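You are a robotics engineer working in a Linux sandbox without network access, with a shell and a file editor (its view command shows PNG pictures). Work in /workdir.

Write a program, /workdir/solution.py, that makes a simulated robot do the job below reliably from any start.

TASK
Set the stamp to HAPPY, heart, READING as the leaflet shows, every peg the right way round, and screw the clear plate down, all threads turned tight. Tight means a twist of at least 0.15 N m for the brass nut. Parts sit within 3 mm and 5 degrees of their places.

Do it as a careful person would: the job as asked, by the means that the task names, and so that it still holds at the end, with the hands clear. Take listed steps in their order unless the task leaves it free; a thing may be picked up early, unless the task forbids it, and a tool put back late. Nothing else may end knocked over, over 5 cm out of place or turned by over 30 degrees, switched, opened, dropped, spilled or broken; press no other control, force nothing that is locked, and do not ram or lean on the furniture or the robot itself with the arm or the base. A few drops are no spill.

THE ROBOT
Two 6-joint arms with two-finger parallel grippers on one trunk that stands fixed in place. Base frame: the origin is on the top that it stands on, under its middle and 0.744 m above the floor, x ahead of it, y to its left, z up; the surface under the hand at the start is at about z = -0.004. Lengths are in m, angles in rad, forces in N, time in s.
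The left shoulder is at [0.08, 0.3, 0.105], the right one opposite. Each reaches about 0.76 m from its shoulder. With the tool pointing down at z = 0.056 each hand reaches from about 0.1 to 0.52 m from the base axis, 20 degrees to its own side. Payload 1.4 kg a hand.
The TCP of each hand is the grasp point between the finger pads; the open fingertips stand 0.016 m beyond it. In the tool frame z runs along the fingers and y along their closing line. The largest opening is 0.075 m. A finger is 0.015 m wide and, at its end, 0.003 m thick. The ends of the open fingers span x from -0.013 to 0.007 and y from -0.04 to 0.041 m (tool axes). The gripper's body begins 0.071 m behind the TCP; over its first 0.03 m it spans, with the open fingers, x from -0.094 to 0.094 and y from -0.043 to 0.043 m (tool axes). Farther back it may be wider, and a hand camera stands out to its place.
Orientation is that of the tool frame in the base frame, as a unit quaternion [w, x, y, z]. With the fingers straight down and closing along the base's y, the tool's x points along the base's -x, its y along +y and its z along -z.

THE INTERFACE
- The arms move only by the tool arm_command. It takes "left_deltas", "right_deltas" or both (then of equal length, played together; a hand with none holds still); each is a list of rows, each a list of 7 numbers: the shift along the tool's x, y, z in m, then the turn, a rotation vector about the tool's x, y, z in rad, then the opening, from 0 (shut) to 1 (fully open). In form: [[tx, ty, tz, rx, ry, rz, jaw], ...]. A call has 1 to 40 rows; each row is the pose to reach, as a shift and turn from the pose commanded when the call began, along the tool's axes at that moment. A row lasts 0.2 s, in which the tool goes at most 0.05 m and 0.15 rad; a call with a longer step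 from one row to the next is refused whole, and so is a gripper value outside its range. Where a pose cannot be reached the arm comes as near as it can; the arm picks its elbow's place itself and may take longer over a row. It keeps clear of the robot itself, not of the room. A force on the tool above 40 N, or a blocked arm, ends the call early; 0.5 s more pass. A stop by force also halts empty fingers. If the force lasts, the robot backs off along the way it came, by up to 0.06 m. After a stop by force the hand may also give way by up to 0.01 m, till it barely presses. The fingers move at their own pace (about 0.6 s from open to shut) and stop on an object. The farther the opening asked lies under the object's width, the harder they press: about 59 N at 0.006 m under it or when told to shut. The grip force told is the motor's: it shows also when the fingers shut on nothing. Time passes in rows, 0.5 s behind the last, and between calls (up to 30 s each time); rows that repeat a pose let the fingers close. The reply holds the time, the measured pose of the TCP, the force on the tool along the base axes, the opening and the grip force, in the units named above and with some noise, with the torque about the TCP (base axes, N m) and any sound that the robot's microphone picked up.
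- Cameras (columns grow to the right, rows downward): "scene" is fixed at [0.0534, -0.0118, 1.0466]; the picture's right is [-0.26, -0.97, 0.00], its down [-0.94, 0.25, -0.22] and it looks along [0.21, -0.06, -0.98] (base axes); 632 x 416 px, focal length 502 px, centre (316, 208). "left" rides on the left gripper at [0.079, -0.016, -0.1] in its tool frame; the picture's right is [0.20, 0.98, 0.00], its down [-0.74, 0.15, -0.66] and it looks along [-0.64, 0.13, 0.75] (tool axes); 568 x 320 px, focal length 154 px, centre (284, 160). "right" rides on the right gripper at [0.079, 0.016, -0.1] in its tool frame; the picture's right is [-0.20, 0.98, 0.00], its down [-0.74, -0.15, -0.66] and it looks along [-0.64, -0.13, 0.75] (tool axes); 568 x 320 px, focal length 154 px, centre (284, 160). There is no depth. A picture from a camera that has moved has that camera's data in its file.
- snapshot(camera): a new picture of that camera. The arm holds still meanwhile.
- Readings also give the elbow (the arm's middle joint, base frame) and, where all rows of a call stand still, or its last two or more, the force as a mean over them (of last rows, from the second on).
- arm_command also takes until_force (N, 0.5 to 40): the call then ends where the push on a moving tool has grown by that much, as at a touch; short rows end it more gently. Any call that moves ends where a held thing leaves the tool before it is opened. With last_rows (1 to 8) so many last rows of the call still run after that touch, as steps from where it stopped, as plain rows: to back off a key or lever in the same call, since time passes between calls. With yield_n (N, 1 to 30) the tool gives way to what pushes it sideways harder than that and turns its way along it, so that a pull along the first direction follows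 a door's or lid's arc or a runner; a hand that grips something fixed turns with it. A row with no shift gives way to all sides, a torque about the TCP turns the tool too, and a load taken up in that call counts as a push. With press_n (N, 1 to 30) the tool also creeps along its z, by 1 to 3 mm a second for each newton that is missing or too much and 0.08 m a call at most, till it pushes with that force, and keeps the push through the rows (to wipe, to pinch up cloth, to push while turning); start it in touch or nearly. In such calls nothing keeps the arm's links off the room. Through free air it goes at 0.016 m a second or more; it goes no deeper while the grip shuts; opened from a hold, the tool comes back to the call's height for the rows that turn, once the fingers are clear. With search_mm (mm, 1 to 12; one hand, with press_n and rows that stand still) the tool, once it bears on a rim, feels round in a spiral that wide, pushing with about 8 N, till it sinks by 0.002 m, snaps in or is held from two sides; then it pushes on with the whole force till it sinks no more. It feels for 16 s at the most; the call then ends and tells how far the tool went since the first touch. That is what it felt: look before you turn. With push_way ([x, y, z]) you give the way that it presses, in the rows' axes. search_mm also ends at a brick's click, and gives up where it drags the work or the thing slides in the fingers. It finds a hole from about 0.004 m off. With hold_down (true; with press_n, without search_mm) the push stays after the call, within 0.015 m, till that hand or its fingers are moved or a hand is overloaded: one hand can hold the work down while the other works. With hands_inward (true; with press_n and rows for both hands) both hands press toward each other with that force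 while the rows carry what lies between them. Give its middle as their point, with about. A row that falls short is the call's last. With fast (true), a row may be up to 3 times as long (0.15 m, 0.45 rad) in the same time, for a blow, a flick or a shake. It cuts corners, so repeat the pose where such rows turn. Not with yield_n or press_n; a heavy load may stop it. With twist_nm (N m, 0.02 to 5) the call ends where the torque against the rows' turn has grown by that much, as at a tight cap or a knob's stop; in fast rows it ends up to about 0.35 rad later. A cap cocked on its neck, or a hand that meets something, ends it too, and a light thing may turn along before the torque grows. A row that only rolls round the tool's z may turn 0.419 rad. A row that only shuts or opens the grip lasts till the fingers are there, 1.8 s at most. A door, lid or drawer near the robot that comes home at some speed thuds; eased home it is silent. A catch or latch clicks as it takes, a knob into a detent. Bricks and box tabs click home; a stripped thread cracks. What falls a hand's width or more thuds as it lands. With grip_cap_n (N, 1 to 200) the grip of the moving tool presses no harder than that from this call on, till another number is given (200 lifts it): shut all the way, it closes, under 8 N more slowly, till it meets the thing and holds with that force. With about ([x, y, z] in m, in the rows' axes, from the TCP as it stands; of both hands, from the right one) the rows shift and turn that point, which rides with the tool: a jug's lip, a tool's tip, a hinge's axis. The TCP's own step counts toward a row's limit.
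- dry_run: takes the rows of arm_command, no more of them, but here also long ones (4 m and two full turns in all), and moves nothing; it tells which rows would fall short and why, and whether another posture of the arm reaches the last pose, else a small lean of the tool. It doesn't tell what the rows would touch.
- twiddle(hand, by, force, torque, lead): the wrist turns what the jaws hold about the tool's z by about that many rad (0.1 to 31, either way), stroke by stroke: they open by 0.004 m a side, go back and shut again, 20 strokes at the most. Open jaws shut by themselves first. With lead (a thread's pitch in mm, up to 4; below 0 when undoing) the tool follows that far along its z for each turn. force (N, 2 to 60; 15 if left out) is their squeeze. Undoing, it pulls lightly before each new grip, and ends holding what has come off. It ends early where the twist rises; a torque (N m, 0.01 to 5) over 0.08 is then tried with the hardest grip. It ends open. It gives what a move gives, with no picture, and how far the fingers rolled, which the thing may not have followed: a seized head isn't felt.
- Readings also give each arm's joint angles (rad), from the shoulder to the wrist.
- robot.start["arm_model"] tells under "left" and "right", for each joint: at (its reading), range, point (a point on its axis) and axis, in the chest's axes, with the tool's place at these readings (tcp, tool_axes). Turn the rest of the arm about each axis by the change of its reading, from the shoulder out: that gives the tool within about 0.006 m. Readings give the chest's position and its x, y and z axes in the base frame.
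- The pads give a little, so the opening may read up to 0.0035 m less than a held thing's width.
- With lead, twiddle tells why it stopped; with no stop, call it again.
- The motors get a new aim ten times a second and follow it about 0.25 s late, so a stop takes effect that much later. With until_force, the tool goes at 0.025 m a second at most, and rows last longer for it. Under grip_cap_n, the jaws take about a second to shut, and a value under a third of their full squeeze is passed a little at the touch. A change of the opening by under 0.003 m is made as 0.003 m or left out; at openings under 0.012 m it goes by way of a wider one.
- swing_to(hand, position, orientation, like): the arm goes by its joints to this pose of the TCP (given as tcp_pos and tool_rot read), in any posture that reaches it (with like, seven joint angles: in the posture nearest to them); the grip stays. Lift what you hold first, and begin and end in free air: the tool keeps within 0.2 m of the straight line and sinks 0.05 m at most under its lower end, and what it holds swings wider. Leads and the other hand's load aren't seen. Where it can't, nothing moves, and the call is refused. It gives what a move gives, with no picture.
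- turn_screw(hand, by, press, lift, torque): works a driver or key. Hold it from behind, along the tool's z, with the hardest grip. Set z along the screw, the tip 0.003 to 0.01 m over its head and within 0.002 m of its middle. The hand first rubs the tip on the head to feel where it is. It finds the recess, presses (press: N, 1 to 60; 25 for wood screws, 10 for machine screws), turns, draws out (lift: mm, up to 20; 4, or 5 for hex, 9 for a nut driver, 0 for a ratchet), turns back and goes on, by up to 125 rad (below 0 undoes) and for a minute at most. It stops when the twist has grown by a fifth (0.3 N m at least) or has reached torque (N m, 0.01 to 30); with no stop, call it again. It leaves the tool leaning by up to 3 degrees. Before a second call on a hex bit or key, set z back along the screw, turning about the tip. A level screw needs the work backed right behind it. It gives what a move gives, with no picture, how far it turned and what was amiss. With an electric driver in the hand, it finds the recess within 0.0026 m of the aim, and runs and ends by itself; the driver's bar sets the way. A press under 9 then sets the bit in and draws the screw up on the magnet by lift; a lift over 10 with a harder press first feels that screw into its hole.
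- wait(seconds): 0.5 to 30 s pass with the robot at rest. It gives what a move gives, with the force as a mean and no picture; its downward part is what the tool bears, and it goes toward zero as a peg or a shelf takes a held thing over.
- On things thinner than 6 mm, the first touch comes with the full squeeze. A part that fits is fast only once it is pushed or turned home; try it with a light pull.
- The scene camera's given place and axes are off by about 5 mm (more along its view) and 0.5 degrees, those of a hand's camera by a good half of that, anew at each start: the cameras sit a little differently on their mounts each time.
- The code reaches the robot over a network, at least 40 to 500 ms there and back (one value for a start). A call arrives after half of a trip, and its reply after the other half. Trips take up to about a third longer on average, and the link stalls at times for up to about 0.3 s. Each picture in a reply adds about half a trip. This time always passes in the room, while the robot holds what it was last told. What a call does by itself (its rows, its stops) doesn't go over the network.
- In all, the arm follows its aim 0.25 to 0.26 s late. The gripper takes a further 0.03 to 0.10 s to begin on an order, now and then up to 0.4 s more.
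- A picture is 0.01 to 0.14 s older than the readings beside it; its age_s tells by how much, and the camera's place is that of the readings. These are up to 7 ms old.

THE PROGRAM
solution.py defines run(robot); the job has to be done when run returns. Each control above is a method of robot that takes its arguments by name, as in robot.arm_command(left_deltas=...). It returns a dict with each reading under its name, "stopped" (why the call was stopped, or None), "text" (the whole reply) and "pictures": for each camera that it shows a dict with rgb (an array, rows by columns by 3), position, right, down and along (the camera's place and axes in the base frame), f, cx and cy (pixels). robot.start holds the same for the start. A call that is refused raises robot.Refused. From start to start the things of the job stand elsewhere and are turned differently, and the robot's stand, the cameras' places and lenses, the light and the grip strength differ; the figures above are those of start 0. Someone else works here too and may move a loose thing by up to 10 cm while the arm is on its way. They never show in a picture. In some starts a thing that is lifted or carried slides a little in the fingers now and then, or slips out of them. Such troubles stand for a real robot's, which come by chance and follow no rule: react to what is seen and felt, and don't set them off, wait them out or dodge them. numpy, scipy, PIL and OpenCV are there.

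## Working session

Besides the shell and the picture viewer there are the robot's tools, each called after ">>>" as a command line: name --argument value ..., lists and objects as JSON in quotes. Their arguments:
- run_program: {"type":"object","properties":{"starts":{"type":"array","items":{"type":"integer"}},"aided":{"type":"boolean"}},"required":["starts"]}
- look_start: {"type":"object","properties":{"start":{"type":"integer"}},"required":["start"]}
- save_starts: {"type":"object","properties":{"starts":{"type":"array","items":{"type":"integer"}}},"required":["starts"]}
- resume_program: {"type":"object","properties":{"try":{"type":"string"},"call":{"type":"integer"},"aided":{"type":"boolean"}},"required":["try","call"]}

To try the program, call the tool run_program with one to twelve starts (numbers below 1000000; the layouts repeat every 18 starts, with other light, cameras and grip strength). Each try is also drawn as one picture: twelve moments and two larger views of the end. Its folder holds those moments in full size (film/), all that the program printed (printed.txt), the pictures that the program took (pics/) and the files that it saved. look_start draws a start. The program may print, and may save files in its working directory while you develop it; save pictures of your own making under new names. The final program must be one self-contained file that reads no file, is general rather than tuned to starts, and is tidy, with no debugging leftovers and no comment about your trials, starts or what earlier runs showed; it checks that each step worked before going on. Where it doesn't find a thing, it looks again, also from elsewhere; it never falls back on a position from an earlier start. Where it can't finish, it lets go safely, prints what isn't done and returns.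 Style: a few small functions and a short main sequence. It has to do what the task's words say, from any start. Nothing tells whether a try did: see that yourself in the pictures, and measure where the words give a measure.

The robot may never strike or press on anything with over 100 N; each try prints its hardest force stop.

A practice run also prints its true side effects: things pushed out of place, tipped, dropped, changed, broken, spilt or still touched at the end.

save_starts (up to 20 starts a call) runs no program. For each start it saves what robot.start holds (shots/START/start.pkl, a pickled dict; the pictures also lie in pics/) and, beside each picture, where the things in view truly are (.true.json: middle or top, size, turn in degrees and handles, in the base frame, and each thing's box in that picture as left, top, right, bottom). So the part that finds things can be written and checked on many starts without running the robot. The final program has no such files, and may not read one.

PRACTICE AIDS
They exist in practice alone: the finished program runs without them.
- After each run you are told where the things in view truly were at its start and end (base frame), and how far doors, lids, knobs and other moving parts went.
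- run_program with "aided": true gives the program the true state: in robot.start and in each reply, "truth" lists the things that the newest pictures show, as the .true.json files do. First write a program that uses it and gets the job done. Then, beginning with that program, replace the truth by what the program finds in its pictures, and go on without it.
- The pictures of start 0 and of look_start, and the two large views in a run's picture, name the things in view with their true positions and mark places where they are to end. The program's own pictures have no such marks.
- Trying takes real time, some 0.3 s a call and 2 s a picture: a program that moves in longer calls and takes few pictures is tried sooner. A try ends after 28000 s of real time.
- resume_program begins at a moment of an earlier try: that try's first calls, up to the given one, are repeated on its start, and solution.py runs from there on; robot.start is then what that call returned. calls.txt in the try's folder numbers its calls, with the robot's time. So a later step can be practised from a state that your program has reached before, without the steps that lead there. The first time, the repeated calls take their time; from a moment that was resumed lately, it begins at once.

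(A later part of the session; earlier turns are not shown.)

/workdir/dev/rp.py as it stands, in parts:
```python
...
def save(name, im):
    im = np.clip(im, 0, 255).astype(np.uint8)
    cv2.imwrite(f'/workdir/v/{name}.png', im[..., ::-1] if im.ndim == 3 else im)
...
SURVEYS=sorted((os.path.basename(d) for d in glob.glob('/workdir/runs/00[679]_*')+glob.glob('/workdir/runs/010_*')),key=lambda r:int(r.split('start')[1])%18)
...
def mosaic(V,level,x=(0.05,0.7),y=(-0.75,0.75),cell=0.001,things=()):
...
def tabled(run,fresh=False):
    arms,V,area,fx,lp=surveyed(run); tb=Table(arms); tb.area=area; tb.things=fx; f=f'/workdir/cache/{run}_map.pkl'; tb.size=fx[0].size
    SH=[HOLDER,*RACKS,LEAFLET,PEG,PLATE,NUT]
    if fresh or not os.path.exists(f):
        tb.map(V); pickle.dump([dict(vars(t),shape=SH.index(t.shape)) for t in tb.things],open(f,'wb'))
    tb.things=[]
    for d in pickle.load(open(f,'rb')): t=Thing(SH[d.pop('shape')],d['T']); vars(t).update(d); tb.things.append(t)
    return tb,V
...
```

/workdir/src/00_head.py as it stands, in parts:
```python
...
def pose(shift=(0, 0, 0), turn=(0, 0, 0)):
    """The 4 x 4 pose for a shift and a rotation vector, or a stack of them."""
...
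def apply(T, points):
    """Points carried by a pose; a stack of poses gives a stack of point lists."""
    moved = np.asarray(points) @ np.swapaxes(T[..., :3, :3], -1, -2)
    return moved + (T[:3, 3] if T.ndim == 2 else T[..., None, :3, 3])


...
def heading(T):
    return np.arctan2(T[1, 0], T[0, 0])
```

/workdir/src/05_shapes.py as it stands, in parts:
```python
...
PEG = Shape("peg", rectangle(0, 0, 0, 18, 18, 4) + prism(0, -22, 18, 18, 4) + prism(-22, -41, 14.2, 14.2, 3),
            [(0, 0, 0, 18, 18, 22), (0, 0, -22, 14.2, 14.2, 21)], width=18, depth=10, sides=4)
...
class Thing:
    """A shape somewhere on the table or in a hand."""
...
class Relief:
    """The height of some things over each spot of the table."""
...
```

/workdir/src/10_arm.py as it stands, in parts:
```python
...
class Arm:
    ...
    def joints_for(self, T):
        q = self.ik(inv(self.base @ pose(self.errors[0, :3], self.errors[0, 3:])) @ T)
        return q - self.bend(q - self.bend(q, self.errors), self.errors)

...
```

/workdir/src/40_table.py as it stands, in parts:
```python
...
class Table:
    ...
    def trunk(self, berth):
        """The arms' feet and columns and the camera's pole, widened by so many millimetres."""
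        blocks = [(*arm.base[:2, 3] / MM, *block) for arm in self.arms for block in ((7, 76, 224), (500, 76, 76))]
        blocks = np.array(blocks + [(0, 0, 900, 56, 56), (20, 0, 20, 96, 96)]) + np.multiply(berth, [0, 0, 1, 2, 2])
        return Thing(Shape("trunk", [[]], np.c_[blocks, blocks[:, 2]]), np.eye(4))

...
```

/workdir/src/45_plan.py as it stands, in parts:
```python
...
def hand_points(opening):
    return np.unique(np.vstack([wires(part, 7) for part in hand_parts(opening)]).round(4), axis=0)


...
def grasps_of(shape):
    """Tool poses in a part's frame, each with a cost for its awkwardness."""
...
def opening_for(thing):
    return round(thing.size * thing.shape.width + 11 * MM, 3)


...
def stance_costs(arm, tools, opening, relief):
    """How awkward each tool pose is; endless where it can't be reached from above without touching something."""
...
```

```bash
cd /workdir && cat src/50_hand.py src/60_job.py
```

```text
# ---------------------------------------------------------------- handling parts

class Hand:
    """An arm at work on the table, corrected by what its camera sees."""

    def __init__(self, table, arm):
        self.table, self.arm, self.held = table, arm, None
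        self.aim, self.bias, self.slop = None, np.zeros(6), np.zeros(6)

    def way_to(self, end):
        points = hand_points(self.arm.opening)
        if self.held:
            points = np.vstack([points, apply(self.hold, self.held.hull)])
        return route(self.arm, end, points, self.table.relief(self.held, berth=8))

    def reaches(self, part, grasp):
        """Whether the robot lets the hand come to this grasp, with room to spare."""
        self.arm.opening = opening_for(part)
        self.arm.get_in_step()
        over, there = self.arm.joints_for(np.array([above(part.T @ grasp), part.T @ grasp]))
        return self.arm.allows([*self.way_to(over), there + 2 * TREMOR, there - 2 * TREMOR])

    def swing(self, end):
        self.arm.in_step = False
        self.arm.get_in_step()
        self.arm.follow(self.way_to(end), pace=0.025)
        self.aim, self.bias, self.slop = None, np.zeros(6), np.zeros(6)

    def travel(self, T, focus=None):
        """Brings the tool over a pose and takes a first look there."""
        self.swing(self.arm.joints_for(above(T)))
        self.go(above(T))
        self.glance(focus, learn=1)

    def go(self, *poses, pace=0.007, exact=True):
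        """Moves the tool straight through these poses, allowing for the misses seen so far."""
        self.arm.get_in_step()
        path = [self.arm.tool_at(self.arm.order)]
        for self.aim in poses:
            T = nudged(self.aim, self.bias)
            distance, angle = gap(path[-1], T)
            path += list(between(path[-1], T, int(max(distance / 0.012, angle / 0.12)) + 1))
        self.arm.follow(self.arm.joints_for(np.array(path[1:])), pace, exact)

    def glance(self, focus=None, learn=0.5):
        """Takes a picture, follows a thing and the held part in it, and learns how far the tool missed its aim."""
        self.view = view = self.arm.look()
        for _ in range(3):
            self.place_view()
            if not focus or self.see(focus) < 1.5 * MM:
                break
            self.slop = np.zeros(6)
        miss = np.r_[(view.tool - self.aim)[:3, 3], turn_of(view.tool @ inv(self.aim))]
        self.blocked = miss[2] > 3 * MM
        if learn == 1 or not self.blocked:
            self.bias = np.clip(self.bias - learn * miss, -np.repeat([0.012, 0.06], 3), np.repeat([0.012, 0.06], 3))
        note('miss', (miss * 1000).round(1), 'slop', (self.slop * 1000).round(1)) #DEV
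        things = self.table.things; keep = lambda: KEEP.setdefault('views', {}).update({len(TAP.log): (view.T, view.tool, [(SH.index(t.shape), t.T, t.size, t.name) for t in things], things.index(self.held) if self.held else None)}); keep() #DEV
        if self.held:
            self.see_held()
            keep() #DEV

    def place_view(self):
        """Corrects the last picture's pose by the things that it shows."""
        view, things = self.view, self.table.things
        view.give, view.slop = np.repeat([2 * MM, 0.008], 3), self.slop
        view.place()
        near = [thing for thing in things if thing is not self.held and norm(thing.middle - view.tool[:3, 3]) < 0.22]
        for reach in 4, 2.5, 1.5:
            if self.held:
                self.held.T = view.tool @ self.hold
            adjust([edge_sight(view, thing, things, reach) for thing in near if thing.shape is not LEAFLET], (reach, 2), (View,))

    def see_held(self):
        """Finds how the part sits in the fingers, where it may have slid."""
        part, view = self.held, self.view
        if self.arm.width < 0.6 * part.size * part.shape.width:
            self.held = None
            raise Trouble(f"the {part.name} slipped out of the fingers")
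        others = [thing for thing in self.table.things if thing is not part]
        part.expect(view.tool @ self.first_hold, np.array([1.5, 0.6, 0.2, 3, 5, 4]) / 1000, view.tool)
        score = search(part, partial(self.likeness, view) if self.likeness else partial(agreement, part, [view], others))
        self.hold = inv(view.tool) @ part.T
        note('  held', round(float(score), 2), ((self.hold - self.first_hold)[:3, 3] * 1000).round(1), (turn_of(self.hold @ inv(self.first_hold)) * 1000).round(), self.arm.width) #DEV
        if self.likeness and score < 0.4:
            raise Trouble(f"the {part.name} slid too far in the fingers")

    def see(self, thing):
        """Finds a thing on the table again in the last picture; tells how far it has moved."""
        others, fits = [other for other in self.table.things if other is not thing], []
        for spread, lead in (0.5, 0.04), (4, 0):
            trial = Thing(thing.shape, thing.T, thing.size)
            trial.expect(thing.T, [spread * MM, spread * MM, 0.1 * MM, 0.001, 0.001, spread * 0.015])
            if not lead:
                search(trial, partial(agreement, trial, [self.view], others), 10)
            fits.append((lead + refine(trial, [self.view], others, (2, 1.5)), trial.T))
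        score, T = max(fits, key=lambda fit: fit[0])
        distance, angle = gap(T, thing.T)
        note('  see', thing.name, [round(float(f[0]), 2) for f in fits], ((T - thing.T)[:2, 3] * 1000).round(1), round(np.degrees(angle), 1)) #DEV
        if score < 0.33:
            raise Trouble(f"the {thing.name} is no longer where it was")
        self.table.move(thing, T)
        return distance + angle * thing.shape.halves.max()

    def read(self, peg):
        """Reads a standing peg's label in the last picture; tells whether its name and heading are as thought."""
        name, T = peg.name, peg.T
        scores = glyph_scores(peg, [self.view], self.table.things)
        note('  read', name, scores[NAMES.index(name)].round(1), NAMES[scores.max(1).argmax()], scores.max().round(1)) #DEV
        if scores.max() < 1:
            raise Trouble(f"the {name} does not stand as it should")
        peg.scores = (peg.scores + scores) / 2
        self.table.name_pegs()
        return peg.name == name and gap(peg.T, T)[1] < 0.5

    def close_on(self, part, force):
        self.arm.grip(0, force)
        note('grip', self.arm.width, part.size * part.shape.width, self.arm.reply[self.arm.side + '_grasp_force']) #DEV
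        if abs(self.arm.width + 1.5 * MM - part.size * part.shape.width) > 3 * MM:
            raise Trouble(f"the fingers did not close on the {part.name}")

    def pick(self, part, grasp):
        self.arm.opening = opening_for(part)
        self.travel(part.T @ grasp, part)
        for rises in [0.02, 0], [0.008, 0], [0.02], [0], None:
            off = inv(self.view.tool) @ part.T @ grasp
            if not rises or norm(off[:3, 3] * [1, 1, 0.7]) < 2 * MM:
                break
            self.go(*shifted("z", rises) @ part.T @ grasp)
            self.glance(part)
        label_shows = part.shape is PEG and apply(inv(part.T), self.view.T[:3, 3])[2] > 0.04
        self.likeness = label_shows and likeness(part, self.view)
        self.close_on(part, 40)
        self.held, self.hold = part, pose(off[:3, 3] * [1, 0, 1], turn_of(off) * [0, 1, 0]) @ inv(grasp)
        self.first_hold = self.hold
        self.go(above(self.aim))

    def carry(self, T, *rises, pace=0.005):
        """Moves the held part through these heights over a pose."""
        self.go(*shifted("z", rises) @ T @ inv(self.hold), pace=pace)

    def release(self):
        part, self.held = self.held, None
        self.arm.grip(opening_for(part))
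        self.go(above(self.aim))
        self.glance(part)

    def put(self, place):
        part = self.held
        self.travel(place @ inv(self.hold))
        for rise in 8 * MM, -MM, -3 * MM:
            self.carry(place, rise)
            self.glance(learn=0.5 * (rise > 0))
            if part.T[2, 3] < place[2, 3] + MM:
                break
        part.T = levelled(part.T @ inv(place) @ pose(place[:3, 3]), place[2, 3]) @ pose(-place[:3, 3]) @ place
        self.release()

    def insert(self, seat, rim):
        """Lowers the held part past a rim that lies so high over its seat, trying round about while it lands on that rim."""
        part, holder = self.held, self.table.holder
        seat = inv(holder.T) @ seat
        self.travel(holder.T @ seat @ inv(self.hold), holder)
        for attempt in range(12):
            spot = seat @ pose(MM * np.sqrt(max(attempt - 1, 0)) * turned("z", 2.4 * attempt)[:3, 0] * [1.1, 0.6, 0])
            self.carry(holder.T @ spot, (part.T - holder.T @ spot)[2, 3] + 4 * MM * (attempt > 0), rim + 3 * MM)
            self.glance(holder)
            if self.blocked:
                self.go(above(holder.T @ spot @ inv(self.hold)))
                self.glance(holder, learn=1)
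                continue
            self.carry(holder.T @ spot, rim + 2 * MM, rim - 6 * MM, pace=0.001)
            self.glance(holder, learn=0)
            off = inv(holder.T @ seat) @ part.T; note('PECK', part.name, attempt, (apply(off, [0, 0, -0.043 * part.size]) * 1000).round(1)[:2], round((off[2, 3] - rim) * 1000, 1), np.degrees(turn_of(off)).round(1), self.arm.reply[self.arm.side + '_force']) #DEV
            if (part.T - holder.T @ seat)[2, 3] < rim - 3.2 * MM:
                part.T = holder.T @ seat
                return self.carry(part.T, 2 * MM, pace=0.003)
        raise Trouble(f"the {part.name} did not go in")

    def stroke(self, nut, grasp, angles, press, twist):
        """Turns a nut clockwise, pressing so that the holder stays put; tells whether it came to resist with this twist."""
        arm, holder = self.arm, self.table.holder
        tools, start = nut.T @ turned("z", -angles) @ grasp, holder.T
        orders = arm.bearing_down(arm.joints_for(np.array([nudged(T, self.bias) for T in tools])), press)
        friction, felt, row = np.median(nut.twists[:30]), [0, 0], 0
        self.close_on(nut, 200)
        stopped = arm.send(np.linspace(arm.order, orders[0], 4)[1:])
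        while not stopped and row < len(angles) - 1 and min(felt[-2:]) < twist and gap(start, holder.T)[1] < 0.06:
            first, row = row + 1, min(row + (7 if felt[-1] < 0.6 * twist else 2), len(angles) - 1)
            stopped, self.aim = arm.send(orders[first:row + 1], twist_nm=twist + 0.06), tools[row]
            nut.twists.append(arm.twist)
            felt.append(arm.twist - friction)
            if felt[-1] > 0.08: note('  tw', row, arm.twist, round((arm.order - arm.motors)[5] * 1000), arm.reply[arm.side + '_force'], arm.width) #DEV
            if felt[-1] > 0.1:
                self.glance(holder, learn=0)
        nut.turns += angles[row] / (2 * np.pi)
        note('STROKE', round(nut.turns, 2), round(friction, 2), ':', *[round(100 * t) for t in felt[2:]], 'STOP' * bool(stopped), 'H', round(np.degrees(heading(holder.T)), 1)) #DEV
        if not stopped:
            arm.send(np.linspace(arm.order, arm.motors, 4)[1:])
        arm.grip(opening_for(nut))
        if stopped and "torque" not in stopped:
            raise Trouble(f"turning a nut was stopped: {stopped}")
        self.go(*shifted("z", 14 * MM) @ tools[np.linspace(row, 0, 8, dtype=int)], pace=0.02, exact=False)
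        return bool(stopped) or min(felt[-2:]) >= twist

    def park(self):
        if self.aim is not None:
            self.swing(self.arm.parked)

    def give_up(self):
        """Breaks off what the hand was doing: sets down what it holds, or else lets go, and withdraws."""
        arm, part = self.arm, self.held
        if self.aim is None and not part:
            return arm.follow([arm.parked])
        self.aim, self.bias = arm.tool, np.zeros(6)
        if part and arm.width > 0.6 * part.size * part.shape.width:
            with suppress(Trouble):
                self.withdraw()
                self.put(spare_place(self.table, arm, part, inv(self.hold)))
        if not arm.opening:
            self.held = None
            arm.grip(max(arm.width + 10 * MM, 0.02))
        self.withdraw()
        self.swing(arm.parked)

    def withdraw(self):
        with suppress(Trouble):
            if self.arm.tool[2, 3] < 0.095:
                self.go(above(self.arm.tool))


# ---------------------------------------------------------------- the job

def take_over(hands, arm):
    """The hand of this arm, with the other one out of its way."""
    hand, other = sorted(hands, key=lambda hand: hand.arm is not arm)
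    other.park()
    return hand


def fetch(table, hands, part, seat=None):
    """Takes a part up so that it can reach its seat, setting it down on the way where a new grasp is needed."""
    for _ in range(5):
        for arm, grasp, place, last in moves(table, part, table.seats(*seat) if seat else []):
            hand = take_over(hands, arm)
            if hand.reaches(part, grasp):
                break
        else:
            raise Trouble(f"no hand can bring the {part.name} to its place")
        hand.pick(part, grasp)
        if last:
            return hand, place
        hand.put(place)
    raise Trouble(f"no grasp on the {part.name} would do")


def sits(thing, seats):
    return any(distance < 3 * MM and angle < 0.08 for distance, angle in (gap(thing.T, seat) for seat in seats))


def socket_seat(name, x, y):
    return x, y, 22, 1 + (name in SAME_UPSIDE_DOWN)


def empty_sockets(table):
    """The sockets that lack their peg; the pegs in the others are noted as seated."""
    empty = []
    for name, x, y in SOCKETS:
        there = [peg for peg in table.all(PEG) if peg.name == name and sits(peg, table.seats(*socket_seat(name, x, y)))]
        for peg in there:
            peg.seated = True
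        empty += [] if there else [(name, x, y)]
    return empty


def set_pegs(table, hands):
    empty_sockets(table)
    for peg in table.loose(PEG):
        if not peg.upright or Relief([table.holder]).at(peg.middle) > 0:
            hand, place = fetch(table, hands, peg)
            hand.put(place)
            hand.read(peg)
    for name, x, y in empty_sockets(table):
        pegs = [peg for peg in table.loose(PEG) if peg.name == name]
        if not pegs:
            raise Trouble(f"no peg with the {name} was found")
        hand, seat = fetch(table, hands, pegs[0], socket_seat(name, x, y))
        hand.insert(seat, 21 * MM * table.size)
        hand.release()
        if not hand.read(pegs[0]):
            raise Trouble("a peg was misread")
        if (name, x, y) in empty_sockets(table):
            raise Trouble(f"the {name} does not sit in its socket")


def set_plate(table, hands):
    table.holder.shape = FULL_HOLDER
    if not table.all(PLATE):
        raise Trouble("the plate was not found")
    plate, seat = table.all(PLATE)[0], (0, 0, 52, 2)
    if not sits(plate, table.seats(*seat)):
        hand, place = fetch(table, hands, plate, seat)
        hand.insert(place, 22 * MM * table.size)
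        hand.release()
    plate.seated = sits(plate, table.seats(*seat))
    if not plate.seated:
        raise Trouble("the plate does not lie on the pegs")


def set_nut(table, hands, x):
    """The nut on a stud; it is brought there if there is none yet."""
    for _ in range(2):
        seat = table.seats(x, 0, THREAD_START, 1)[0]
        for nut in table.all(NUT):
            if norm((nut.T - seat)[:3, 3] * [1, 1, 0.4]) < 4.5 * MM:
                nut.T, nut.seated = table.seats(x, 0, THREAD_START - min(nut.turns, THREAD_TURNS), 1)[0], True
                return nut
        if not table.loose(NUT):
            raise Trouble("a nut was not found")
        hand, place = fetch(table, hands, table.loose(NUT)[0], (x, 0, THREAD_START, 24))
        hand.insert(place, 9.5 * MM * table.size)
        hand.release()
    raise Trouble("a nut did not stay on its stud")


def screw(table, hands, x, twist, home=True):
    """Turns the nut on a stud home until it resists with this twist, or else only down to just above the plate."""
    nut, holder = set_nut(table, hands, x), table.holder
    turns, longest, step, press = (THREAD_TURNS + 1.5 + table.setbacks, 1.7, 0.06, 14) if home else (THREAD_TURNS - 1, 4, 0.12, 6)
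    arm, grasp, room = best_stroke(table, nut)
    hand, start, resists = take_over(hands, arm), holder.T, False
    arm.opening = opening_for(nut)
    hand.travel(nut.T @ grasp, holder)
    while nut.turns < turns - 0.1 and not resists:
        nut.T = table.seats(x, 0, THREAD_START - min(nut.turns, THREAD_TURNS), 1)[0]
        hand.go(nut.T @ grasp)
        hand.glance(holder)
        t = Thing(NUT, nut.T, nut.size); t.expect(nut.T, [2e-4, 2e-4, 3e-3, 1e-3, 1e-3, 1e-3]); s = search(t, partial(agreement, t, [hand.view], [])); note('nut height', round(s, 2), ((t.T - nut.T)[2, 3] * 1000).round(1)) #DEV
        angles = np.arange(0, min(room, longest, (turns - nut.turns) * 2 * np.pi), step)
        resists = hand.stroke(nut, grasp, angles, press + min(80 * gap(start, holder.T)[1], 12), twist)
    hand.withdraw()
    if home and not resists:
        raise Trouble("a nut did not get tight")


def set_nuts(table, hands):
    """Runs both nuts down before either is tightened, since one alone would lever the plate up."""
    for x in STUDS:
        screw(table, hands, x, SNUG, home=False)
    for x, twist in (STUDS[1], SNUG), (STUDS[0], TIGHT), (STUDS[1], TIGHT):
        screw(table, hands, x, twist)


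def clear_hands(hands):
    for hand in sorted(hands, key=lambda hand: hand.aim is None):
        hand.give_up()


def run(robot):
    table = Table([Arm(robot, side) for side in ("left", "right")])
    hands = [Hand(table, arm) for arm in table.arms]
    steps = {"setting the pegs": set_pegs, "putting the plate on": set_plate, "screwing the nuts down": set_nuts}
    for table.setbacks in range(8):
        try:
            clear_hands(hands)
            table.survey()
            mark(table, f'survey{table.setbacks}') #DEV
            for name, step in list(steps.items()):
                step(table, hands)
                mark(table, step.__name__[4:]) #DEV
                del steps[name]
            break
        except Trouble as trouble:
            print(f"Setback: {trouble}.")
            note('SETBACK', trouble) #DEV
    with suppress(Trouble):
        clear_hands(hands)
    print(f"Not done: {', '.join(steps)}." if steps else "The stamp is set and screwed down.")
```

```bash
cd /workdir && cat dev/mk.sh dev/x1.py dev/hook.py dev/c8.py dev/f3.py dev/n.sh dev/par.sh dev/ed.py; nproc
```

```text
#!/bin/bash
# mk.sh [extra files] : build solution.py with the dev hook
cd /workdir; cat src/*.py "$@" dev/hook.py > solution.py; python3 -m py_compile solution.py
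SH=[HOLDER,*RACKS,LEAFLET,PEG,PLATE,NUT,FULL_HOLDER]
def mark(table,name):
    KEEP.setdefault('marks',{})[name]=(len(TAP.log),_pickle.dumps(([{k:v for k,v in vars(a).items() if k not in('robot','reply','lookouts')} for a in table.arms],table.area,[dict(vars(t),shape=SH.index(t.shape)) for t in table.things]))); note('MARK',name)
def restore(robot,blob):
    KEEP['parent']=PARENT
    A,area,T=_pickle.loads(blob); arms=[]
    for d in A: a=Arm.__new__(Arm); vars(a).update(d,robot=robot,reply=robot.start); arms.append(a); a.call('wait',seconds=0.5)
    table=Table(arms); table.area=area
    for d in T: t=Thing(SH[d.pop('shape')],d['T']); vars(t).update(d); table.things.append(t)
    table.size=table.holder.size; hands=[Hand(table,a) for a in arms]
    for h in hands: h.aim=None if norm(h.arm.order-h.arm.parked)<0.05 else h.arm.tool
    return table,hands


# ---- development wrapper
import pickle as _pickle, traceback as _tb, time as _time
np.set_printoptions(precision=4, suppress=True, linewidth=200)
class _Tap:
    def __init__(self, robot):
        self._robot, self.Refused, self.start, self.log, self.clock = robot, robot.Refused, robot.start, [], 0
    def __getattr__(self, name):
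        def call(**kw):
            try: r = getattr(self._robot, name)(**kw)
            except self.Refused as e:
                self.log.append((name, kw, str(e))); raise
            self.log.append((name, kw, _lean(r)))
            for l in r.get("text", "").split("\n"):
                if l[:4] not in ("left", "righ", "ches", "cloc", "pict", "") and name != "snapshot": note("TEXT", l[:150])
            self.clock = r.get("clock", self.clock); return r
        return call
def _lean(r):
    r = dict(r)
    if r.get("pictures"): r["pictures"] = {c: {k: v for k, v in p.items() if k != "rgb"} for c, p in r["pictures"].items()}
    return r
NOTES = []; KEEP = {}
def note(*a):
    NOTES.append(f"[{len(TAP.log)} {TAP.clock:.0f}s] " + " ".join(str(x) for x in a))
_run = run
def run(robot):
    global TAP
    TAP = _Tap(robot); t0 = _time.process_time()
    try: _run(TAP)
    except Exception: print(_tb.format_exc()[-900:])
    finally:
        note("cpu", round(_time.process_time() - t0))
        _pickle.dump((_lean(robot.start), TAP.log, KEEP), open("log.pkl", "wb")); open("notes.txt", "w").write("\n".join(NOTES) + "\n")
from env import *
for run in SURVEYS[int(sys.argv[1])::2]:
    L=int(run.split('start')[1])%18
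    if len(sys.argv)>2 and str(L) not in sys.argv[2].split(','): continue
    t0=time.time(); NOTES.clear(); tb,V=tabled(run); out=''
    def bring(t,goals):
        global out
        out+=' '+t.name[:2]+':'
        for i in range(4):
            try: arm,g,T,last=next(moves(tb,t,goals))
            except StopIteration: out+='XXX'; t.T=goals[0] if len(goals) else t.T; return
            out+=arm.side[0]+NOTES[-1].split()[-2].replace('-0.0','').replace('.0','').lstrip('0')
            t.T=T
            if float(NOTES[-1].split()[4])>1.2: out+='!'+NOTES[-1].split()[4]
            if last: return
    for p in tb.all(PEG):
        if not p.upright: bring(p,[])
    P=tb.all(PEG)
    for n,x,y in SOCKETS:
        p=next(p for p in P if p.name==n); P.remove(p); bring(p,tb.seats(x,y,22,1+(n in SAME_UPSIDE_DOWN)))
    bring(tb.all(PLATE)[0],tb.seats(0,0,52,2))
    for p,x in zip(tb.all(NUT),STUDS):
        bring(p,tb.seats(x,0,48,24))
        try: a,g,an=best_stroke(tb,p); out+=f'({a.side[0]}{np.degrees(an):.0f} t{np.degrees(np.arcsin(g[2,0])):.0f})'
        except Trouble: out+='(XXX)'
    print(L,out,round(time.time()-t0))
from env import *
ims=[]
for L,name in (0,'H'),(3,'I'),(4,'heart'),(7,'E'),(7,'N'),(9,'heart'),(13,'N'),(16,'nut'):
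    tb,V=tabled(SURVEYS[L]); t=[t for t in tb.things if t.name==name][-1]; m=t.middle
    a=min(tb.arms,key=lambda a:norm(a.base[:2,3]-m[:2])); d=m[:2]-a.base[:2,3]
    G,aw=grasps_of(t.shape); tools=t.T@G; st=tools[:,2,2]<-0.45; tools=tools[st]
    c=lambda things:[int(np.isfinite(stance_costs(b,tools,opening_for(t),Relief(things))).sum()) for b in tb.arms]
    far=Thing(PEG,pose([0.9,1,0]))
    print(L,name,m.round(3),'from base',d.round(3),round(norm(d),3),'n',len(tools),'reach',c([far]),'trunk',c([tb.trunk]),'things',c([x for x in tb.things if x is not t]),'all',c([tb.trunk]+[x for x in tb.things if x is not t]))
    im=mosaic(V,0.02,(m[0]-0.15,m[0]+0.15),(m[1]-0.15,m[1]+0.15),0.0008,tb.things)[:374,:374].copy(); cv2.putText(im,f'{L} {name}',(5,20),0,0.6,(255,255,0),2)
    cv2.circle(im,(int(187+d[1]/0.0008),int(187+d[0]/0.0008)),5,(255,0,0),-1); ims.append(im)
save('a',tile(ims,4))
#!/bin/bash
cat /workdir/runs/$1_*start${2:-*}/notes.txt | sed 's/  */ /g; s/\[ /[/g; s/ \]/]/g; s/\. / /g; s/\.\]/]/g; s/ [0-9]*s\]/]/; s/np.float64//g'
#!/bin/bash
cd /workdir/dev; (python3 $1 0 $2 $3 > /tmp/a0 2>&1 & python3 $1 1 $2 $3 > /tmp/a1 2>&1; wait); cat /tmp/a0 /tmp/a1 | sed 's/np.float64//g' | sort -n -s -k1,1
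import glob
def sub(prefix,old,new,count=1):
    p=glob.glob(f'/workdir/src/{prefix}*')[0]; s=open(p).read(); assert old in s,(prefix,old); open(p,'w').write(s.replace(old,new) if count==0 else s.replace(old,new,count))
def span(prefix,start,end,new):
    p=glob.glob(f'/workdir/src/{prefix}*')[0]; s=open(p).read(); a=s.index(start); b=s.index(end,a+1) if end else len(s); open(p,'w').write(s[:a]+new+s[b:])
2
```

```bash
cd /workdir && cat dev/env.py dev/rp.py dev/g.py; cat src/20_view.py src/30_fit.py
```

```text
import os; os.environ['OMP_NUM_THREADS']=os.environ['OPENBLAS_NUM_THREADS']='1'
import glob
for _f in sorted(glob.glob('/workdir/src/*.py'))+['/workdir/dev/rp.py']: exec(compile(open(_f).read(),_f,'exec'))
# offline replay helpers: exec after the solution source
import pickle,glob,json,sys,time,os,types
np.set_printoptions(precision=4, suppress=True, linewidth=200)
class End(BaseException): pass
class Replay:
    class Refused(Exception): pass
    def __init__(s,run):
        s.dir=glob.glob(f'/workdir/runs/{run}')[0]
        s.start,s.log,s.keep=pickle.load(open(s.dir+'/log.pkl','rb')); s.i=0; s.stop=10**9
        files=sorted(glob.glob(s.dir+'/pics/*.png'),key=lambda f:int(os.path.basename(f).split('_')[0]))
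        s.files={}; k=len(files)-sum(n=='snapshot' for n,_,_ in s.log)
        if 'parent' in s.keep: s.start=Replay(s.keep['parent']).start
        for i,(n,kw,r) in enumerate(s.log):
            if n=='snapshot': s.files[i]=files[k]; k+=1
    def __getattr__(s,name):
        def call(**kw):
            if s.i>=min(len(s.log),s.stop): raise End
            n,k,r=s.log[s.i]; assert n==name,(s.i,n,name)
            s.i+=1
            if isinstance(r,str): raise s.Refused(r)
            if n=='snapshot': r=dict(r,pictures={c:dict(p,rgb=np.ascontiguousarray(cv2.imread(s.files[s.i-1])[...,::-1])) for c,p in r['pictures'].items()})
            return r
        return call
def all_views(run,count=10**9):
    """arms and views of a run, without running the program's logic"""
    R=Replay(run); arms={s:Arm(R,s) for s in ('left','right')}; V=[]
    while R.i<len(R.log) and len(V)<count:
        n,kw,r=R.log[R.i]
        side=kw.get('hand') or kw.get('camera') or ('left' if 'left_deltas' in kw else 'right' if 'right_deltas' in kw else None)
        if side not in arms or n=='dry_run' or isinstance(r,str): R.i+=1
        elif n=='snapshot': V.append(arms[side].look()); V[-1].call=R.i
        else: arms[side].call(n)
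    return R,list(arms.values()),V
def truth(layout):
    T = {}
    for s in (layout % 18, layout % 18 + 18):
        for f in glob.glob(f'/workdir/shots/{s}/pics/*.true.json'):
            for t in json.load(open(f))['things']:
                if not any(n == t['name'] and np.linalg.norm(np.array(c) - t['centre']) < 0.004 for n, c in T): T[(t['name'], tuple(t['centre']))] = t
    return list(T.values())
def tile(ims, cols):
    ims = list(ims)
    while len(ims) % cols: ims.append(ims[0] * 0)
    return np.vstack([np.hstack(ims[i:i + cols]) for i in range(0, len(ims), cols)])
def save(name, im):
    im = np.clip(im, 0, 255).astype(np.uint8)
    cv2.imwrite(f'/workdir/v/{name}.png', im[..., ::-1] if im.ndim == 3 else im)
def crop(v,at=None,half=(60,45),s=4,things=(),text='',pts=()):
    c=np.round(v.project(at)) if at is not None and len(at)==3 else np.array(at if at is not None else (284,110))
    o=c-half; M=np.array([[s,0,-s*o[0]],[0,s,-s*o[1]]],float)
    im=cv2.warpAffine(v.rgb,M,(int(2*half[0]*s),int(2*half[1]*s)),flags=cv2.INTER_CUBIC)
    for t in things:
        P=t.place(t.shape.edges[:,:3]); P=P[v.sees(P,things)]
        for u in (v.project(P)-o)*s: cv2.circle(im,tuple(np.int32(np.clip(u,-99,9999).round())),1,(0,255,255),-1)
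    for p in pts: cv2.circle(im,tuple(np.int32(np.clip((v.project(p)-o)*s,-99,9999).round())),2,(255,0,255),-1)
    cv2.putText(im,text or str(getattr(v,'call','')),(2,12),0,0.45,(255,255,0),1)
    return im
SURVEYS=sorted((os.path.basename(d) for d in glob.glob('/workdir/runs/00[679]_*')+glob.glob('/workdir/runs/010_*')),key=lambda r:int(r.split('start')[1])%18)
def surveyed(run):
    R,arms,V=all_views(run,54); f=f'/workdir/cache/{run}.pkl'
    if not os.path.exists(f):
        fx,pegs=calibrate(V,grid([.1,.55],[-.65,.65],0)); area=work_area(*fx[1:])
        pickle.dump((area,[a.errors for a in arms],[v.slop for v in V],[[(t.T,t.size,t.name) for t in g] for g in (fx,pegs)],
                     [[{k:x for k,x in vars(l).items() if k!='view'} for l in v.labels] for v in V]),open(f,'wb'))
    area,E,S,(fx,pg),L=pickle.load(open(f,'rb'))
    for a,e in zip(arms,E): a.errors=e
    for v,s,l in zip(V,S,L): v.slop=s; v.place(); v.__dict__['labels']=[SimpleNamespace(view=v,**d) for d in l]
    return arms,V,area,[Thing(s,T,k) for s,(T,k,n) in zip((HOLDER,*RACKS),fx[:1]+sorted([(T@turned("z",np.pi*(T[1,0]>0)),k,n) for T,k,n in fx[1:]],key=lambda f:-f[0][1,3]))],[Thing(PEG,T,fx[0][1],n) for T,k,n in pg]
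def standing(run):
    arms,V,area,fx,lp=surveyed(run); k=fx[0].size; f=f'/workdir/cache/{run}_pegs.pkl'
    if not os.path.exists(f):
        E=EdgeMap(V,area.min(0),area.max(0)); P=[]
        for s,T in sorted((c for lv in (0,MAT_TOP) for c in E.find(PEG,k,shifted('z',(lv+PEG_LENGTH)*k),30,0.5)),key=lambda c:-c[0]):
            if s>0.55 and all(gap(T,p.T)[0]>0.015 for p in P): P.append(Thing(PEG,T,k))
        for p in P:
            p.expect(p.T,[0.003,0.003,0.003,0.01,0.01,0.2]); refine(p,best_views(p,V),fx+P)
        pickle.dump([p.T for p in P],open(f,'wb'))
    return arms,V,area,fx,[Thing(PEG,T,k) for T in pickle.load(open(f,'rb'))]
def named(run,P,fx):
    """true names and headings of found standing pegs (None where not known)"""
    L=int(run.split('start')[1]); out=[None]*len(P)
    T=[t for t in truth(L) if 'peg' in t['name']]; C=np.array([t['centre'][:2] for t in T]); X=np.array([p.T[:2,3] for p in P])
    for side in (0,1):
        mine=np.flatnonzero((X[:,1]>fx[0].T[1,3])==side)
        d=max((c-x for c in C for x in X[mine] if norm(c-x)<0.03),key=lambda d:np.exp(-(cdist(X[mine]+d,C).min(1)/0.006)**2).sum())
        for i in mine:
            e=norm(C-X[i]-d,axis=1)
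            if e.min()<0.013: t=T[e.argmin()]; out[i]=('heart' if 'heart' in t['name'] else t['name'].split()[1].upper(),t)
    return out
def mosaic(V,level,x=(0.05,0.7),y=(-0.75,0.75),cell=0.001,things=()):
    P=np.dstack([*np.meshgrid(np.arange(x[1],x[0],-cell),np.arange(y[1],y[0],-cell),indexing='ij')]); sh=P.shape[:2]
    P=np.c_[P.reshape(-1,2),[level]*(sh[0]*sh[1])]; S=0;W=1e-9
    for v in V:
        u=v.project(P).reshape(*sh,2); w=(sample(np.uint8(v.clear),u)/norm(P-v.T[:3,3],axis=1).reshape(sh)**8)[...,None]
        S=S+w*sample(v.rgb,u); W=W+w
    im=np.uint8(S/W)
    for t in things:
        for p in t.place(t.shape.edges[:,:3]): cv2.circle(im,(int((y[1]-p[1])/cell),int((x[1]-p[0])/cell)),1,(0,255,255),-1)
    return im
NOTES=[]
def note(*a): NOTES.append(' '.join(map(str,a)))
def tabled(run,fresh=False):
    arms,V,area,fx,lp=surveyed(run); tb=Table(arms); tb.area=area; tb.things=fx; f=f'/workdir/cache/{run}_map.pkl'; tb.size=fx[0].size
    SH=[HOLDER,*RACKS,LEAFLET,PEG,PLATE,NUT]
    if fresh or not os.path.exists(f):
        tb.map(V); pickle.dump([dict(vars(t),shape=SH.index(t.shape)) for t in tb.things],open(f,'wb'))
    tb.things=[]
    for d in pickle.load(open(f,'rb')): t=Thing(SH[d.pop('shape')],d['T']); vars(t).update(d); tb.things.append(t)
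    return tb,V
def glances(run):
    """the views of a run's glances, with the things as then believed"""
    R,arms,V=all_views(run); out={}; SH={s.name:s for s in (HOLDER,LEAFLET,PEG,PLATE,NUT)}
    for v in V:
        if v.call in R.keep['views']:
            v.T,v.tool,th,h=R.keep['views'][v.call]; v.things=[Thing([HOLDER,*RACKS,LEAFLET,PEG,PLATE,NUT,FULL_HOLDER][s] if isinstance(s,int) else SH.get(s) or RACKS[i-1],T,k,n) for i,(s,T,k,n) in enumerate(th)]
            v.held=None if h is None else v.things[h]; out[v.call]=v
    return out
from env import *
# g.py run first last [halfwidth halfheight scale z overlay]
G=glances(sys.argv[1].replace(':','_start')); a=[float(x) for x in sys.argv[2:]]; a+=[0,0,36,36,4,25,1][len(a):]
ims=[crop(v,apply(v.tool,[0,0,a[5]*MM]),(a[2],a[3]),a[4],v.things if a[6] else ()) for c,v in G.items() if a[0]<=c<=a[1]]
save('a',tile(ims,min(len(ims),int(1500//ims[0].shape[1]))))
# ---------------------------------------------------------------- pictures

class View:
    """A picture from a hand's camera, placed by the arm's calibration."""

    def __init__(self, arm, picture):
        self.arm, self.motors, self.way, self.opening = arm, arm.motors, arm.way, arm.width
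        self.rgb = picture["rgb"]
        self.size = np.array(self.rgb.shape[1::-1])
        self.K = np.array([[picture["f"], 0, picture["cx"] - 0.5], [0, picture["f"], picture["cy"] - 0.5], [0, 0, 1]])
        self.slop, self.give = np.zeros(6), np.repeat([0.3 * MM, 0.001], 3)
        self.place()

    def place(self):
        """Finds the camera's pose, and how it changes with each of the arm's errors."""
        errors = self.arm.errors + 1e-5 * np.eye(31, 30, -1).reshape(-1, 5, 6)
        tools = self.arm.tool_at(self.motors + errors[:, 3] * self.way, errors)
        cameras = tools @ self.arm.mount @ pose(errors[:, 4, :3], errors[:, 4, 3:])
        self.slopes = np.c_[cameras[1:, :3, 3] - cameras[0, :3, 3], turn_of(cameras[1:] @ inv(cameras[0]))].T / 1e-5
        self.T = nudged(cameras[0], self.slop)
        self.tool = self.T @ inv(cameras[0]) @ tools[0]
        self.__dict__.pop("clear", None)

    def project(self, points):
        spots = apply(inv(self.T), points) @ self.K.T
        return spots[..., :2] / np.maximum(spots[..., 2:], 1e-3)

    def hit(self, pixels, level):
        """Where the rays through these pixels meet a level."""
        rays = np.c_[pixels, np.ones(len(pixels))] @ (self.T[:3, :3] @ inv(self.K)).T
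        return self.T[:3, 3] + rays * (level - self.T[2, 3]) / np.minimum(rays[:, 2:], -0.05)

    def plane(self, T, unit):
        """The map from a plane, counted in this unit, into the picture."""
        return (self.K @ (inv(self.T) @ T)[:3])[:, [0, 1, 3]] * [unit, unit, 1]

    def from_above(self, image, corner, cell, count):
        return sample(image, mapped(self.plane(corner, cell), np.mgrid[:count, :count].T))

    def soft(self):
        return cv2.GaussianBlur(np.float32(self.rgb), (0, 0), 0.55)

    @cached_property
    def white(self):
        return self.soft() @ np.float32([0.1, 0.4, 0.5])

    @cached_property
    def grain(self):
        xx, _, yy = slopes_of(self.soft())
        return np.percentile((xx + yy)[self.clear], 35)

    @cached_property
    def field(self):
        return edge_field(self.soft(), self.grain)

    @cached_property
    def labels(self):
        return upright_labels(self)

    @cached_property
    def clear(self):
        """The pixels that the hand itself doesn't cover."""
        clear = np.pad(np.ones(self.size[::-1] - 4, np.uint8), 2)
        for part in hand_parts(self.opening)[:-1]:
            cv2.fillConvexPoly(clear, cv2.convexHull(np.int32(self.project(apply(self.tool, part)).round())), 0)
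        return cv2.erode(clear, np.ones((3, 3))) > 0

    def sees(self, points, things):
        """Which points are in the picture, hidden neither by the hand nor by these things."""
        into, half = blocks_of(things)
        start, half = apply(into, points), half[:, None] - 0.4 * MM
        ray = apply(into, self.T[None, :3, 3]) - start + 1e-12
        enter, leave = np.sort([(-half - start) / ray, (half - start) / ray], 0)
        hidden = (np.maximum(enter.max(-1), 0) < leave.min(-1))[sum((thing.shape.opaque for thing in things), [])].any(0)
        return ~hidden & (sample(np.uint8(self.clear), self.project(points)[None])[0] > 0)


def sample(image, pixels, how=cv2.INTER_LINEAR):
    return cv2.remap(image, np.float32(np.clip(pixels, -9, 9999)), None, how, borderMode=cv2.BORDER_REPLICATE)


def nudged(T, step, axes=np.eye(3)):
    """A pose shifted, and turned about its own origin, along the given axes."""
    return pose(T[:3, 3] + step[..., :3] @ axes.T, step[..., 3:6] @ axes.T) @ pose(-T[:3, 3]) @ T


# ---------------------------------------------------------------- fitting shapes to pictures

def label_sight(peg, fit):
    """The corners of a read label, as points of the peg tied to pixels."""
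    points = np.c_[SQUARE * HEAD, [0] * 4]
    turns = [np.roll(mapped(fit.H, SQUARE), k, 0) for k in range(4)]
    pixels = min(turns, key=lambda corners: norm(corners - fit.view.project(peg.place(points))))
    return fit.view, peg, np.repeat(points, 2, 0), np.repeat(pixels, 2, 0), np.tile(np.eye(2), (4, 1)) / 0.35


def edge_sight(view, thing, others, reach):
    """Points on a thing's edges, each tied to the picture's nearest edge within so many pixels."""
    edges = thing.shape.edges[view.sees(thing.place(thing.shape.edges[:, :3]), [thing, *others])]
    if not len(edges):
        return None
    pixels = view.project(thing.place(edges[:, :3]))
    along = view.project(thing.place(edges[:, :3] + 1e-4 * edges[:, 3:])) - pixels
    along /= norm(along, axis=1, keepdims=True) + 1e-12
    across, steps, soft = along[:, ::-1] * [1, -1], np.arange(-reach - 1.5, reach + 1.6, 0.5), view.soft()
    comb = pixels[:, None] + steps[:, None] * across[:, None]
    profile = sum(sample(soft, comb + k * along[:, None], cv2.INTER_CUBIC) for k in (-1, 0, 1)) / 3
    rise = norm(profile[:, 2:] - profile[:, :-2], axis=2)
    crest = (rise[:, 1:-1] >= rise[:, 2:]) & (rise[:, 1:-1] > rise[:, :-2])
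    best = np.argmax(crest * np.sqrt(rise[:, 1:-1]) * np.exp(-0.5 * (steps[2:-2] / reach) ** 2), 1)
    before, top, after = (rise[np.arange(len(edges)), best + k] for k in range(3))
    offset = steps[best + 2] + 0.25 * np.clip((before - after) / np.minimum(before - 2 * top + after, -1e-6), -1, 1)
    trust = crest.any(1) * top ** 2 / (top ** 2 + 100) / 0.4
    return view, thing, edges[:, :3], pixels + offset[:, None] * across, across * trust[:, None]


def misses(view, thing, points, pixels, across):
    return ((view.project(thing.place(points)) - pixels) * across).sum(1)


def sight_slopes(view, thing, points, pixels, across):
    """How a sight's misses change with the thing's pose and size, the camera's pose and the arm's errors."""
    X = thing.place(points)
    seen = apply(inv(view.T), X)
    pull = np.c_[across, -(across * seen[:, :2]).sum(1) / seen[:, 2]] * view.K[0, 0] / seen[:, 2:] @ view.T[:3, :3].T
    arm, axes = X - thing.T[:3, 3], thing.prior.axes
    camera = -np.c_[pull, np.cross(X - view.T[:3, 3], pull)]
    return {Thing: np.c_[pull @ axes, np.cross(arm, pull) @ axes, (arm * pull).sum(1)], View: camera, Arm: camera @ view.slopes}


def strain(node):
    """How far an unknown stands from what is expected of it, and how far it may."""
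    if isinstance(node, Arm):
        return (node.errors - USUAL_ERRORS).ravel(), ERROR_SPREAD.ravel()
    if isinstance(node, View):
        return node.slop, node.give
    prior = node.prior
    shift, turn = node.T[:3, 3] - prior.T[:3, 3], turn_of(node.T @ inv(prior.T))
    return np.r_[shift @ prior.axes, turn @ prior.axes, np.log(node.size / prior.size)], prior.give


def adjust(sights, tolerances=(2, 1.5, 1.5), free=(Thing,)):
    """Corrects the things, the views or the arms, as told by free, until they agree with the sights."""
    sights = list(filter(None, sights))
    involved = [[node for node in (thing, view, view.arm) if isinstance(node, free)] for view, thing, *_ in sights]
    nodes = list(dict.fromkeys(node for group in involved for node in group))
    counts = [len(strain(node)[0]) for node in nodes]
    slots = dict(zip(nodes, np.split(np.arange(sum(counts)), np.cumsum(counts, dtype=int))))
    for tolerance in tolerances if sights else ():
        off, give = (np.concatenate(part) for part in zip(*map(strain, nodes)))
        A, b = np.diag(give ** -2), off / give ** 2
        for sight, group in zip(sights, involved):
            miss, slopes = misses(*sight), sight_slopes(*sight)
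            J = np.hstack([slopes[type(node)] for node in group])
            weighted, slot = J.T / (1 + (miss / tolerance) ** 2), np.concatenate([slots[node] for node in group])
            A[np.ix_(slot, slot)] += weighted @ J
            b[slot] += weighted @ miss
        steps = -solve(A, b)
        for node in sorted(nodes, key=lambda node: not isinstance(node, Arm)):
            step = steps[slots[node]]
            if isinstance(node, Arm):
                node.errors += step.reshape(5, 6)
            elif isinstance(node, View):
                node.slop += step
                node.place()
            else:
                node.T, node.size = nudged(node.T, step, node.prior.axes), node.size * np.exp(step[6])


def label_pose(fit, level=LABEL_LEVEL):
    corners = fit.view.hit(mapped(fit.H, SQUARE), level)
    return pose(corners.mean(0), [0, 0, np.angle((corners[:, :2] @ [1, 1j]) @ (SQUARE @ [1, -1j]))])


def pegs_from(fits, spread):
    """Gathers label readings into pegs; the readings of one peg vote on its name and heading."""
    pegs, sights = [], []
    spots = np.reshape([label_pose(fit)[:3, 3] for fit in fits], (-1, 3))
    names, votes = np.array([fit.name for fit in fits]), np.array([min(fit.area, 300) / fit.miss ** 2 for fit in fits])
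    facing = np.exp([1j * heading(label_pose(fit)) * (1 + (fit.name in SAME_UPSIDE_DOWN)) for fit in fits])
    apart = norm(spots - spots[:, None], axis=2)
    alike = (apart < spread) & (names == names[:, None]) & (abs(facing - facing[:, None]) < 0.8)
    while votes.any():
        best = np.argmax((alike @ votes + 0.01 * votes) * (votes > 0))
        group = np.flatnonzero(alike[best] & (votes > 0))
        votes[alike[best] | (apart[best] < 13 * MM)] = 0
        if len(group) > 1:
            pegs.append(Thing(PEG, label_pose(fits[best]), name=fits[best].name))
            sights += [label_sight(pegs[-1], fits[i]) for i in group]
    return pegs, sights
```

```bash
cd /workdir/dev && cat > f6.py <<'E'
from env import *
tb,V=tabled(SURVEYS[4]); t=[t for t in tb.things if t.name=='heart'][-1]; m=t.middle
print(m, np.degrees(heading(t.T)), [a.base[:3,3] for a in tb.arms], tb.arms[0].low, tb.arms[0].high, tb.arms[0].links, tb.arms[0].tip)
G,aw=grasps_of(t.shape); tools=t.T@G; st=tools[:,2,2]<-0.1; tools=tools[st]
far=Thing(PEG,pose([0.9,1,0]))
for b in tb.arms:
    c=[stance_costs(b,tools,opening_for(t),Relief(th)) for th in ([far],[tb.trunk(0)],[x for x in tb.things if x is not t])]
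    for i in np.flatnonzero(np.isfinite(c[0])):
        P=apply(tools[i],hand_points(0.03)); d=norm(P[:,:2]-tb.arms[1].base[:2,3],axis=1); j=d.argmin()
        print(b.side,'z',tools[i][:3,2].round(2),'x',tools[i][:3,0].round(2),[round(float(x[i]),2) for x in c],'nearest',d[j].round(3),P[j,2].round(3),hand_points(0.03)[j], b.joints_for(tools[i]).round(2))
im=mosaic(V,0.02,(m[0]-0.15,m[0]+0.35),(m[1]-0.2,m[1]+0.35),0.0008,tb.things)
save('a',im)
E
python3 f6.py
```

```text
[ 0.1403 -0.3083  0.0287] -142.57631042943794 [array([0.0601, 0.2999, 0.105 ]), array([ 0.0601, -0.3001,  0.105 ])] [-3.0193 -1.5357 -0.2057 -1.2955 -1.5359 -2.0593] [2.5833 2.0596 2.8137 1.7763 1.5359 2.0597] [0.02   0.264  0.2522 0.074 ] [ 0.0441 -0.0001  0.1663]
left z [ 0.43 -0.56 -0.71] x [-0.43  0.57 -0.7 ] [0.29, inf, 0.29] nearest 0.014 0.072 [ 0.009 -0.044 -0.06 ] [-1.49  0.94  0.71  0.82 -0.34 -0.45]
left z [ 0.43 -0.56 -0.71] x [-0.43  0.57 -0.7 ] [0.29, inf, 0.29] nearest 0.015 0.066 [ 0.009 -0.044 -0.06 ] [-1.49  0.94  0.72  0.8  -0.34 -0.45]
left z [ 0.43 -0.56 -0.71] x [-0.43  0.57 -0.7 ] [0.29, inf, 0.29] nearest 0.014 0.123 [-0.0263 -0.044  -0.092 ] [-1.49  0.92  0.72  0.82 -0.34 -0.46]
left z [ 0.43 -0.56 -0.71] x [-0.43  0.57 -0.7 ] [0.29, inf, 0.29] nearest 0.014 0.117 [-0.0263 -0.044  -0.092 ] [-1.49  0.92  0.74  0.8  -0.34 -0.46]
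right z [ 0.56  0.43 -0.7 ] x [0.56 0.43 0.71] [0.41, inf, 0.41] nearest 0.011 0.074 [-0.0087 -0.044  -0.06  ] [-2.04 -0.07  2.49  1.4  -0.35  0.37]
right z [ 0.31 -0.39 -0.87] x [-0.53  0.69 -0.5 ] [0.32, inf, 0.32] nearest 0.014 0.108 [ 0.009  -0.044  -0.0867] [ 0.55 -1.01  2.46  1.58  0.48  1.49]
right z [ 0.16 -0.2  -0.97] x [-0.59  0.77 -0.26] [0.03, inf, 0.03] nearest 0.025 0.125 [ 0.009 -0.044 -0.092] [-0.16 -0.94  2.43  1.41  0.14  0.78]
right z [ 0.16 -0.2  -0.97] x [-0.59  0.77 -0.26] [0.03, inf, 0.03] nearest 0.025 0.129 [ 0.009 -0.044 -0.092] [-0.15 -0.94  2.42  1.42  0.14  0.79]
right z [ 0.    0.01 -1.  ] x [-0.61  0.79  0.  ] [0.0, inf, 0.0] nearest 0.029 0.17 [ 0.068 -0.032 -0.131] [-0.46 -0.64  2.37  1.36 -0.04  0.5 ]
right z [ 0.    0.01 -1.  ] x [-0.61  0.79  0.  ] [0.0, inf, 0.0] nearest 0.029 0.174 [ 0.068 -0.032 -0.131] [-0.46 -0.65  2.36  1.38 -0.04  0.5 ]
right z [-0.16  0.21 -0.96] x [-0.59  0.77  0.26] [0.04, inf, 0.04] nearest 0.026 0.19 [ 0.0963 -0.032  -0.131 ] [-0.59 -0.32  2.3   1.37 -0.12  0.35]
right z [-0.16  0.21 -0.96] x [-0.59  0.77  0.26] [0.04, inf, 0.04] nearest 0.026 0.193 [ 0.0963 -0.032  -0.131 ] [-0.59 -0.32  2.28  1.39 -0.12  0.35]
right z [-0.3   0.4  -0.86] x [-0.53  0.68  0.5 ] [0.14, inf, 0.14] nearest 0.032 0.168 [ 0.102 -0.032 -0.093] [-0.66 -0.01  2.21  1.41 -0.17  0.26]
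right z [-0.3   0.4  -0.86] x [-0.53  0.68  0.5 ] [0.17, inf, 0.17] nearest 0.034 0.172 [ 0.102 -0.032 -0.093] [-0.66 -0.01  2.19  1.43 -0.17  0.26]
right z [-0.43  0.57 -0.7 ] x [-0.43  0.56  0.71] [0.43, 0.43, inf] nearest 0.064 0.031 [ 0.0073 -0.0175  0.0165] [-0.69  0.29  2.1   1.49 -0.2   0.19]
right z [ 0.21  0.16 -0.96] x [-0.77 -0.59 -0.26] [0.04, inf, 0.04] nearest 0.026 0.125 [ 0.009  0.044 -0.092] [-0.21 -0.93  2.43  1.42 -0.23 -0.81]
right z [ 0.21  0.16 -0.96] x [-0.77 -0.59 -0.26] [0.04, inf, 0.04] nearest 0.026 0.129 [ 0.009  0.044 -0.092] [-0.22 -0.93  2.41  1.43 -0.24 -0.82]
right z [ 0.    0.01 -1.  ] x [-0.79 -0.61 -0.  ] [0.0, inf, 0.0] nearest 0.025 0.131 [ 0.068  0.032 -0.093] [ 0.12 -0.65  2.38  1.37 -0.04 -0.49]
right z [ 0.    0.01 -1.  ] x [-0.79 -0.61 -0.  ] [0.0, inf, 0.0] nearest 0.025 0.135 [ 0.068  0.032 -0.093] [ 0.12 -0.66  2.36  1.39 -0.04 -0.49]
right z [-0.2  -0.15 -0.97] x [-0.77 -0.59  0.25] [0.03, inf, 0.03] nearest 0.024 0.151 [ 0.0907  0.032  -0.093 ] [ 0.27 -0.34  2.3   1.37  0.05 -0.33]
right z [-0.2  -0.15 -0.97] x [-0.77 -0.59  0.25] [0.03, inf, 0.03] nearest 0.024 0.155 [ 0.0907  0.032  -0.093 ] [ 0.28 -0.34  2.29  1.39  0.05 -0.33]
right z [-0.4  -0.3  -0.87] x [-0.69 -0.53  0.5 ] [0.14, inf, inf] nearest 0.032 0.168 [ 0.102  0.032 -0.093] [ 0.35 -0.02  2.21  1.41  0.11 -0.23]
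right z [-0.4  -0.3  -0.87] x [-0.69 -0.53  0.5 ] [0.16, inf, inf] nearest 0.033 0.172 [ 0.102  0.032 -0.093] [ 0.35 -0.03  2.2   1.42  0.11 -0.23]
right z [-0.56 -0.43 -0.71] x [-0.56 -0.43  0.7 ] [0.42, 0.42, inf] nearest 0.064 0.032 [0.0073 0.0175 0.0165] [ 0.39  0.27  2.11  1.48  0.14 -0.16]
right z [ 0.43 -0.56 -0.71] x [ 0.43 -0.57  0.7 ] [0.43, inf, 0.43] nearest 0.014 0.094 [ 0.009   0.044  -0.0707] [ 1.77 -0.1   2.5   1.41  0.27 -0.3 ]
```

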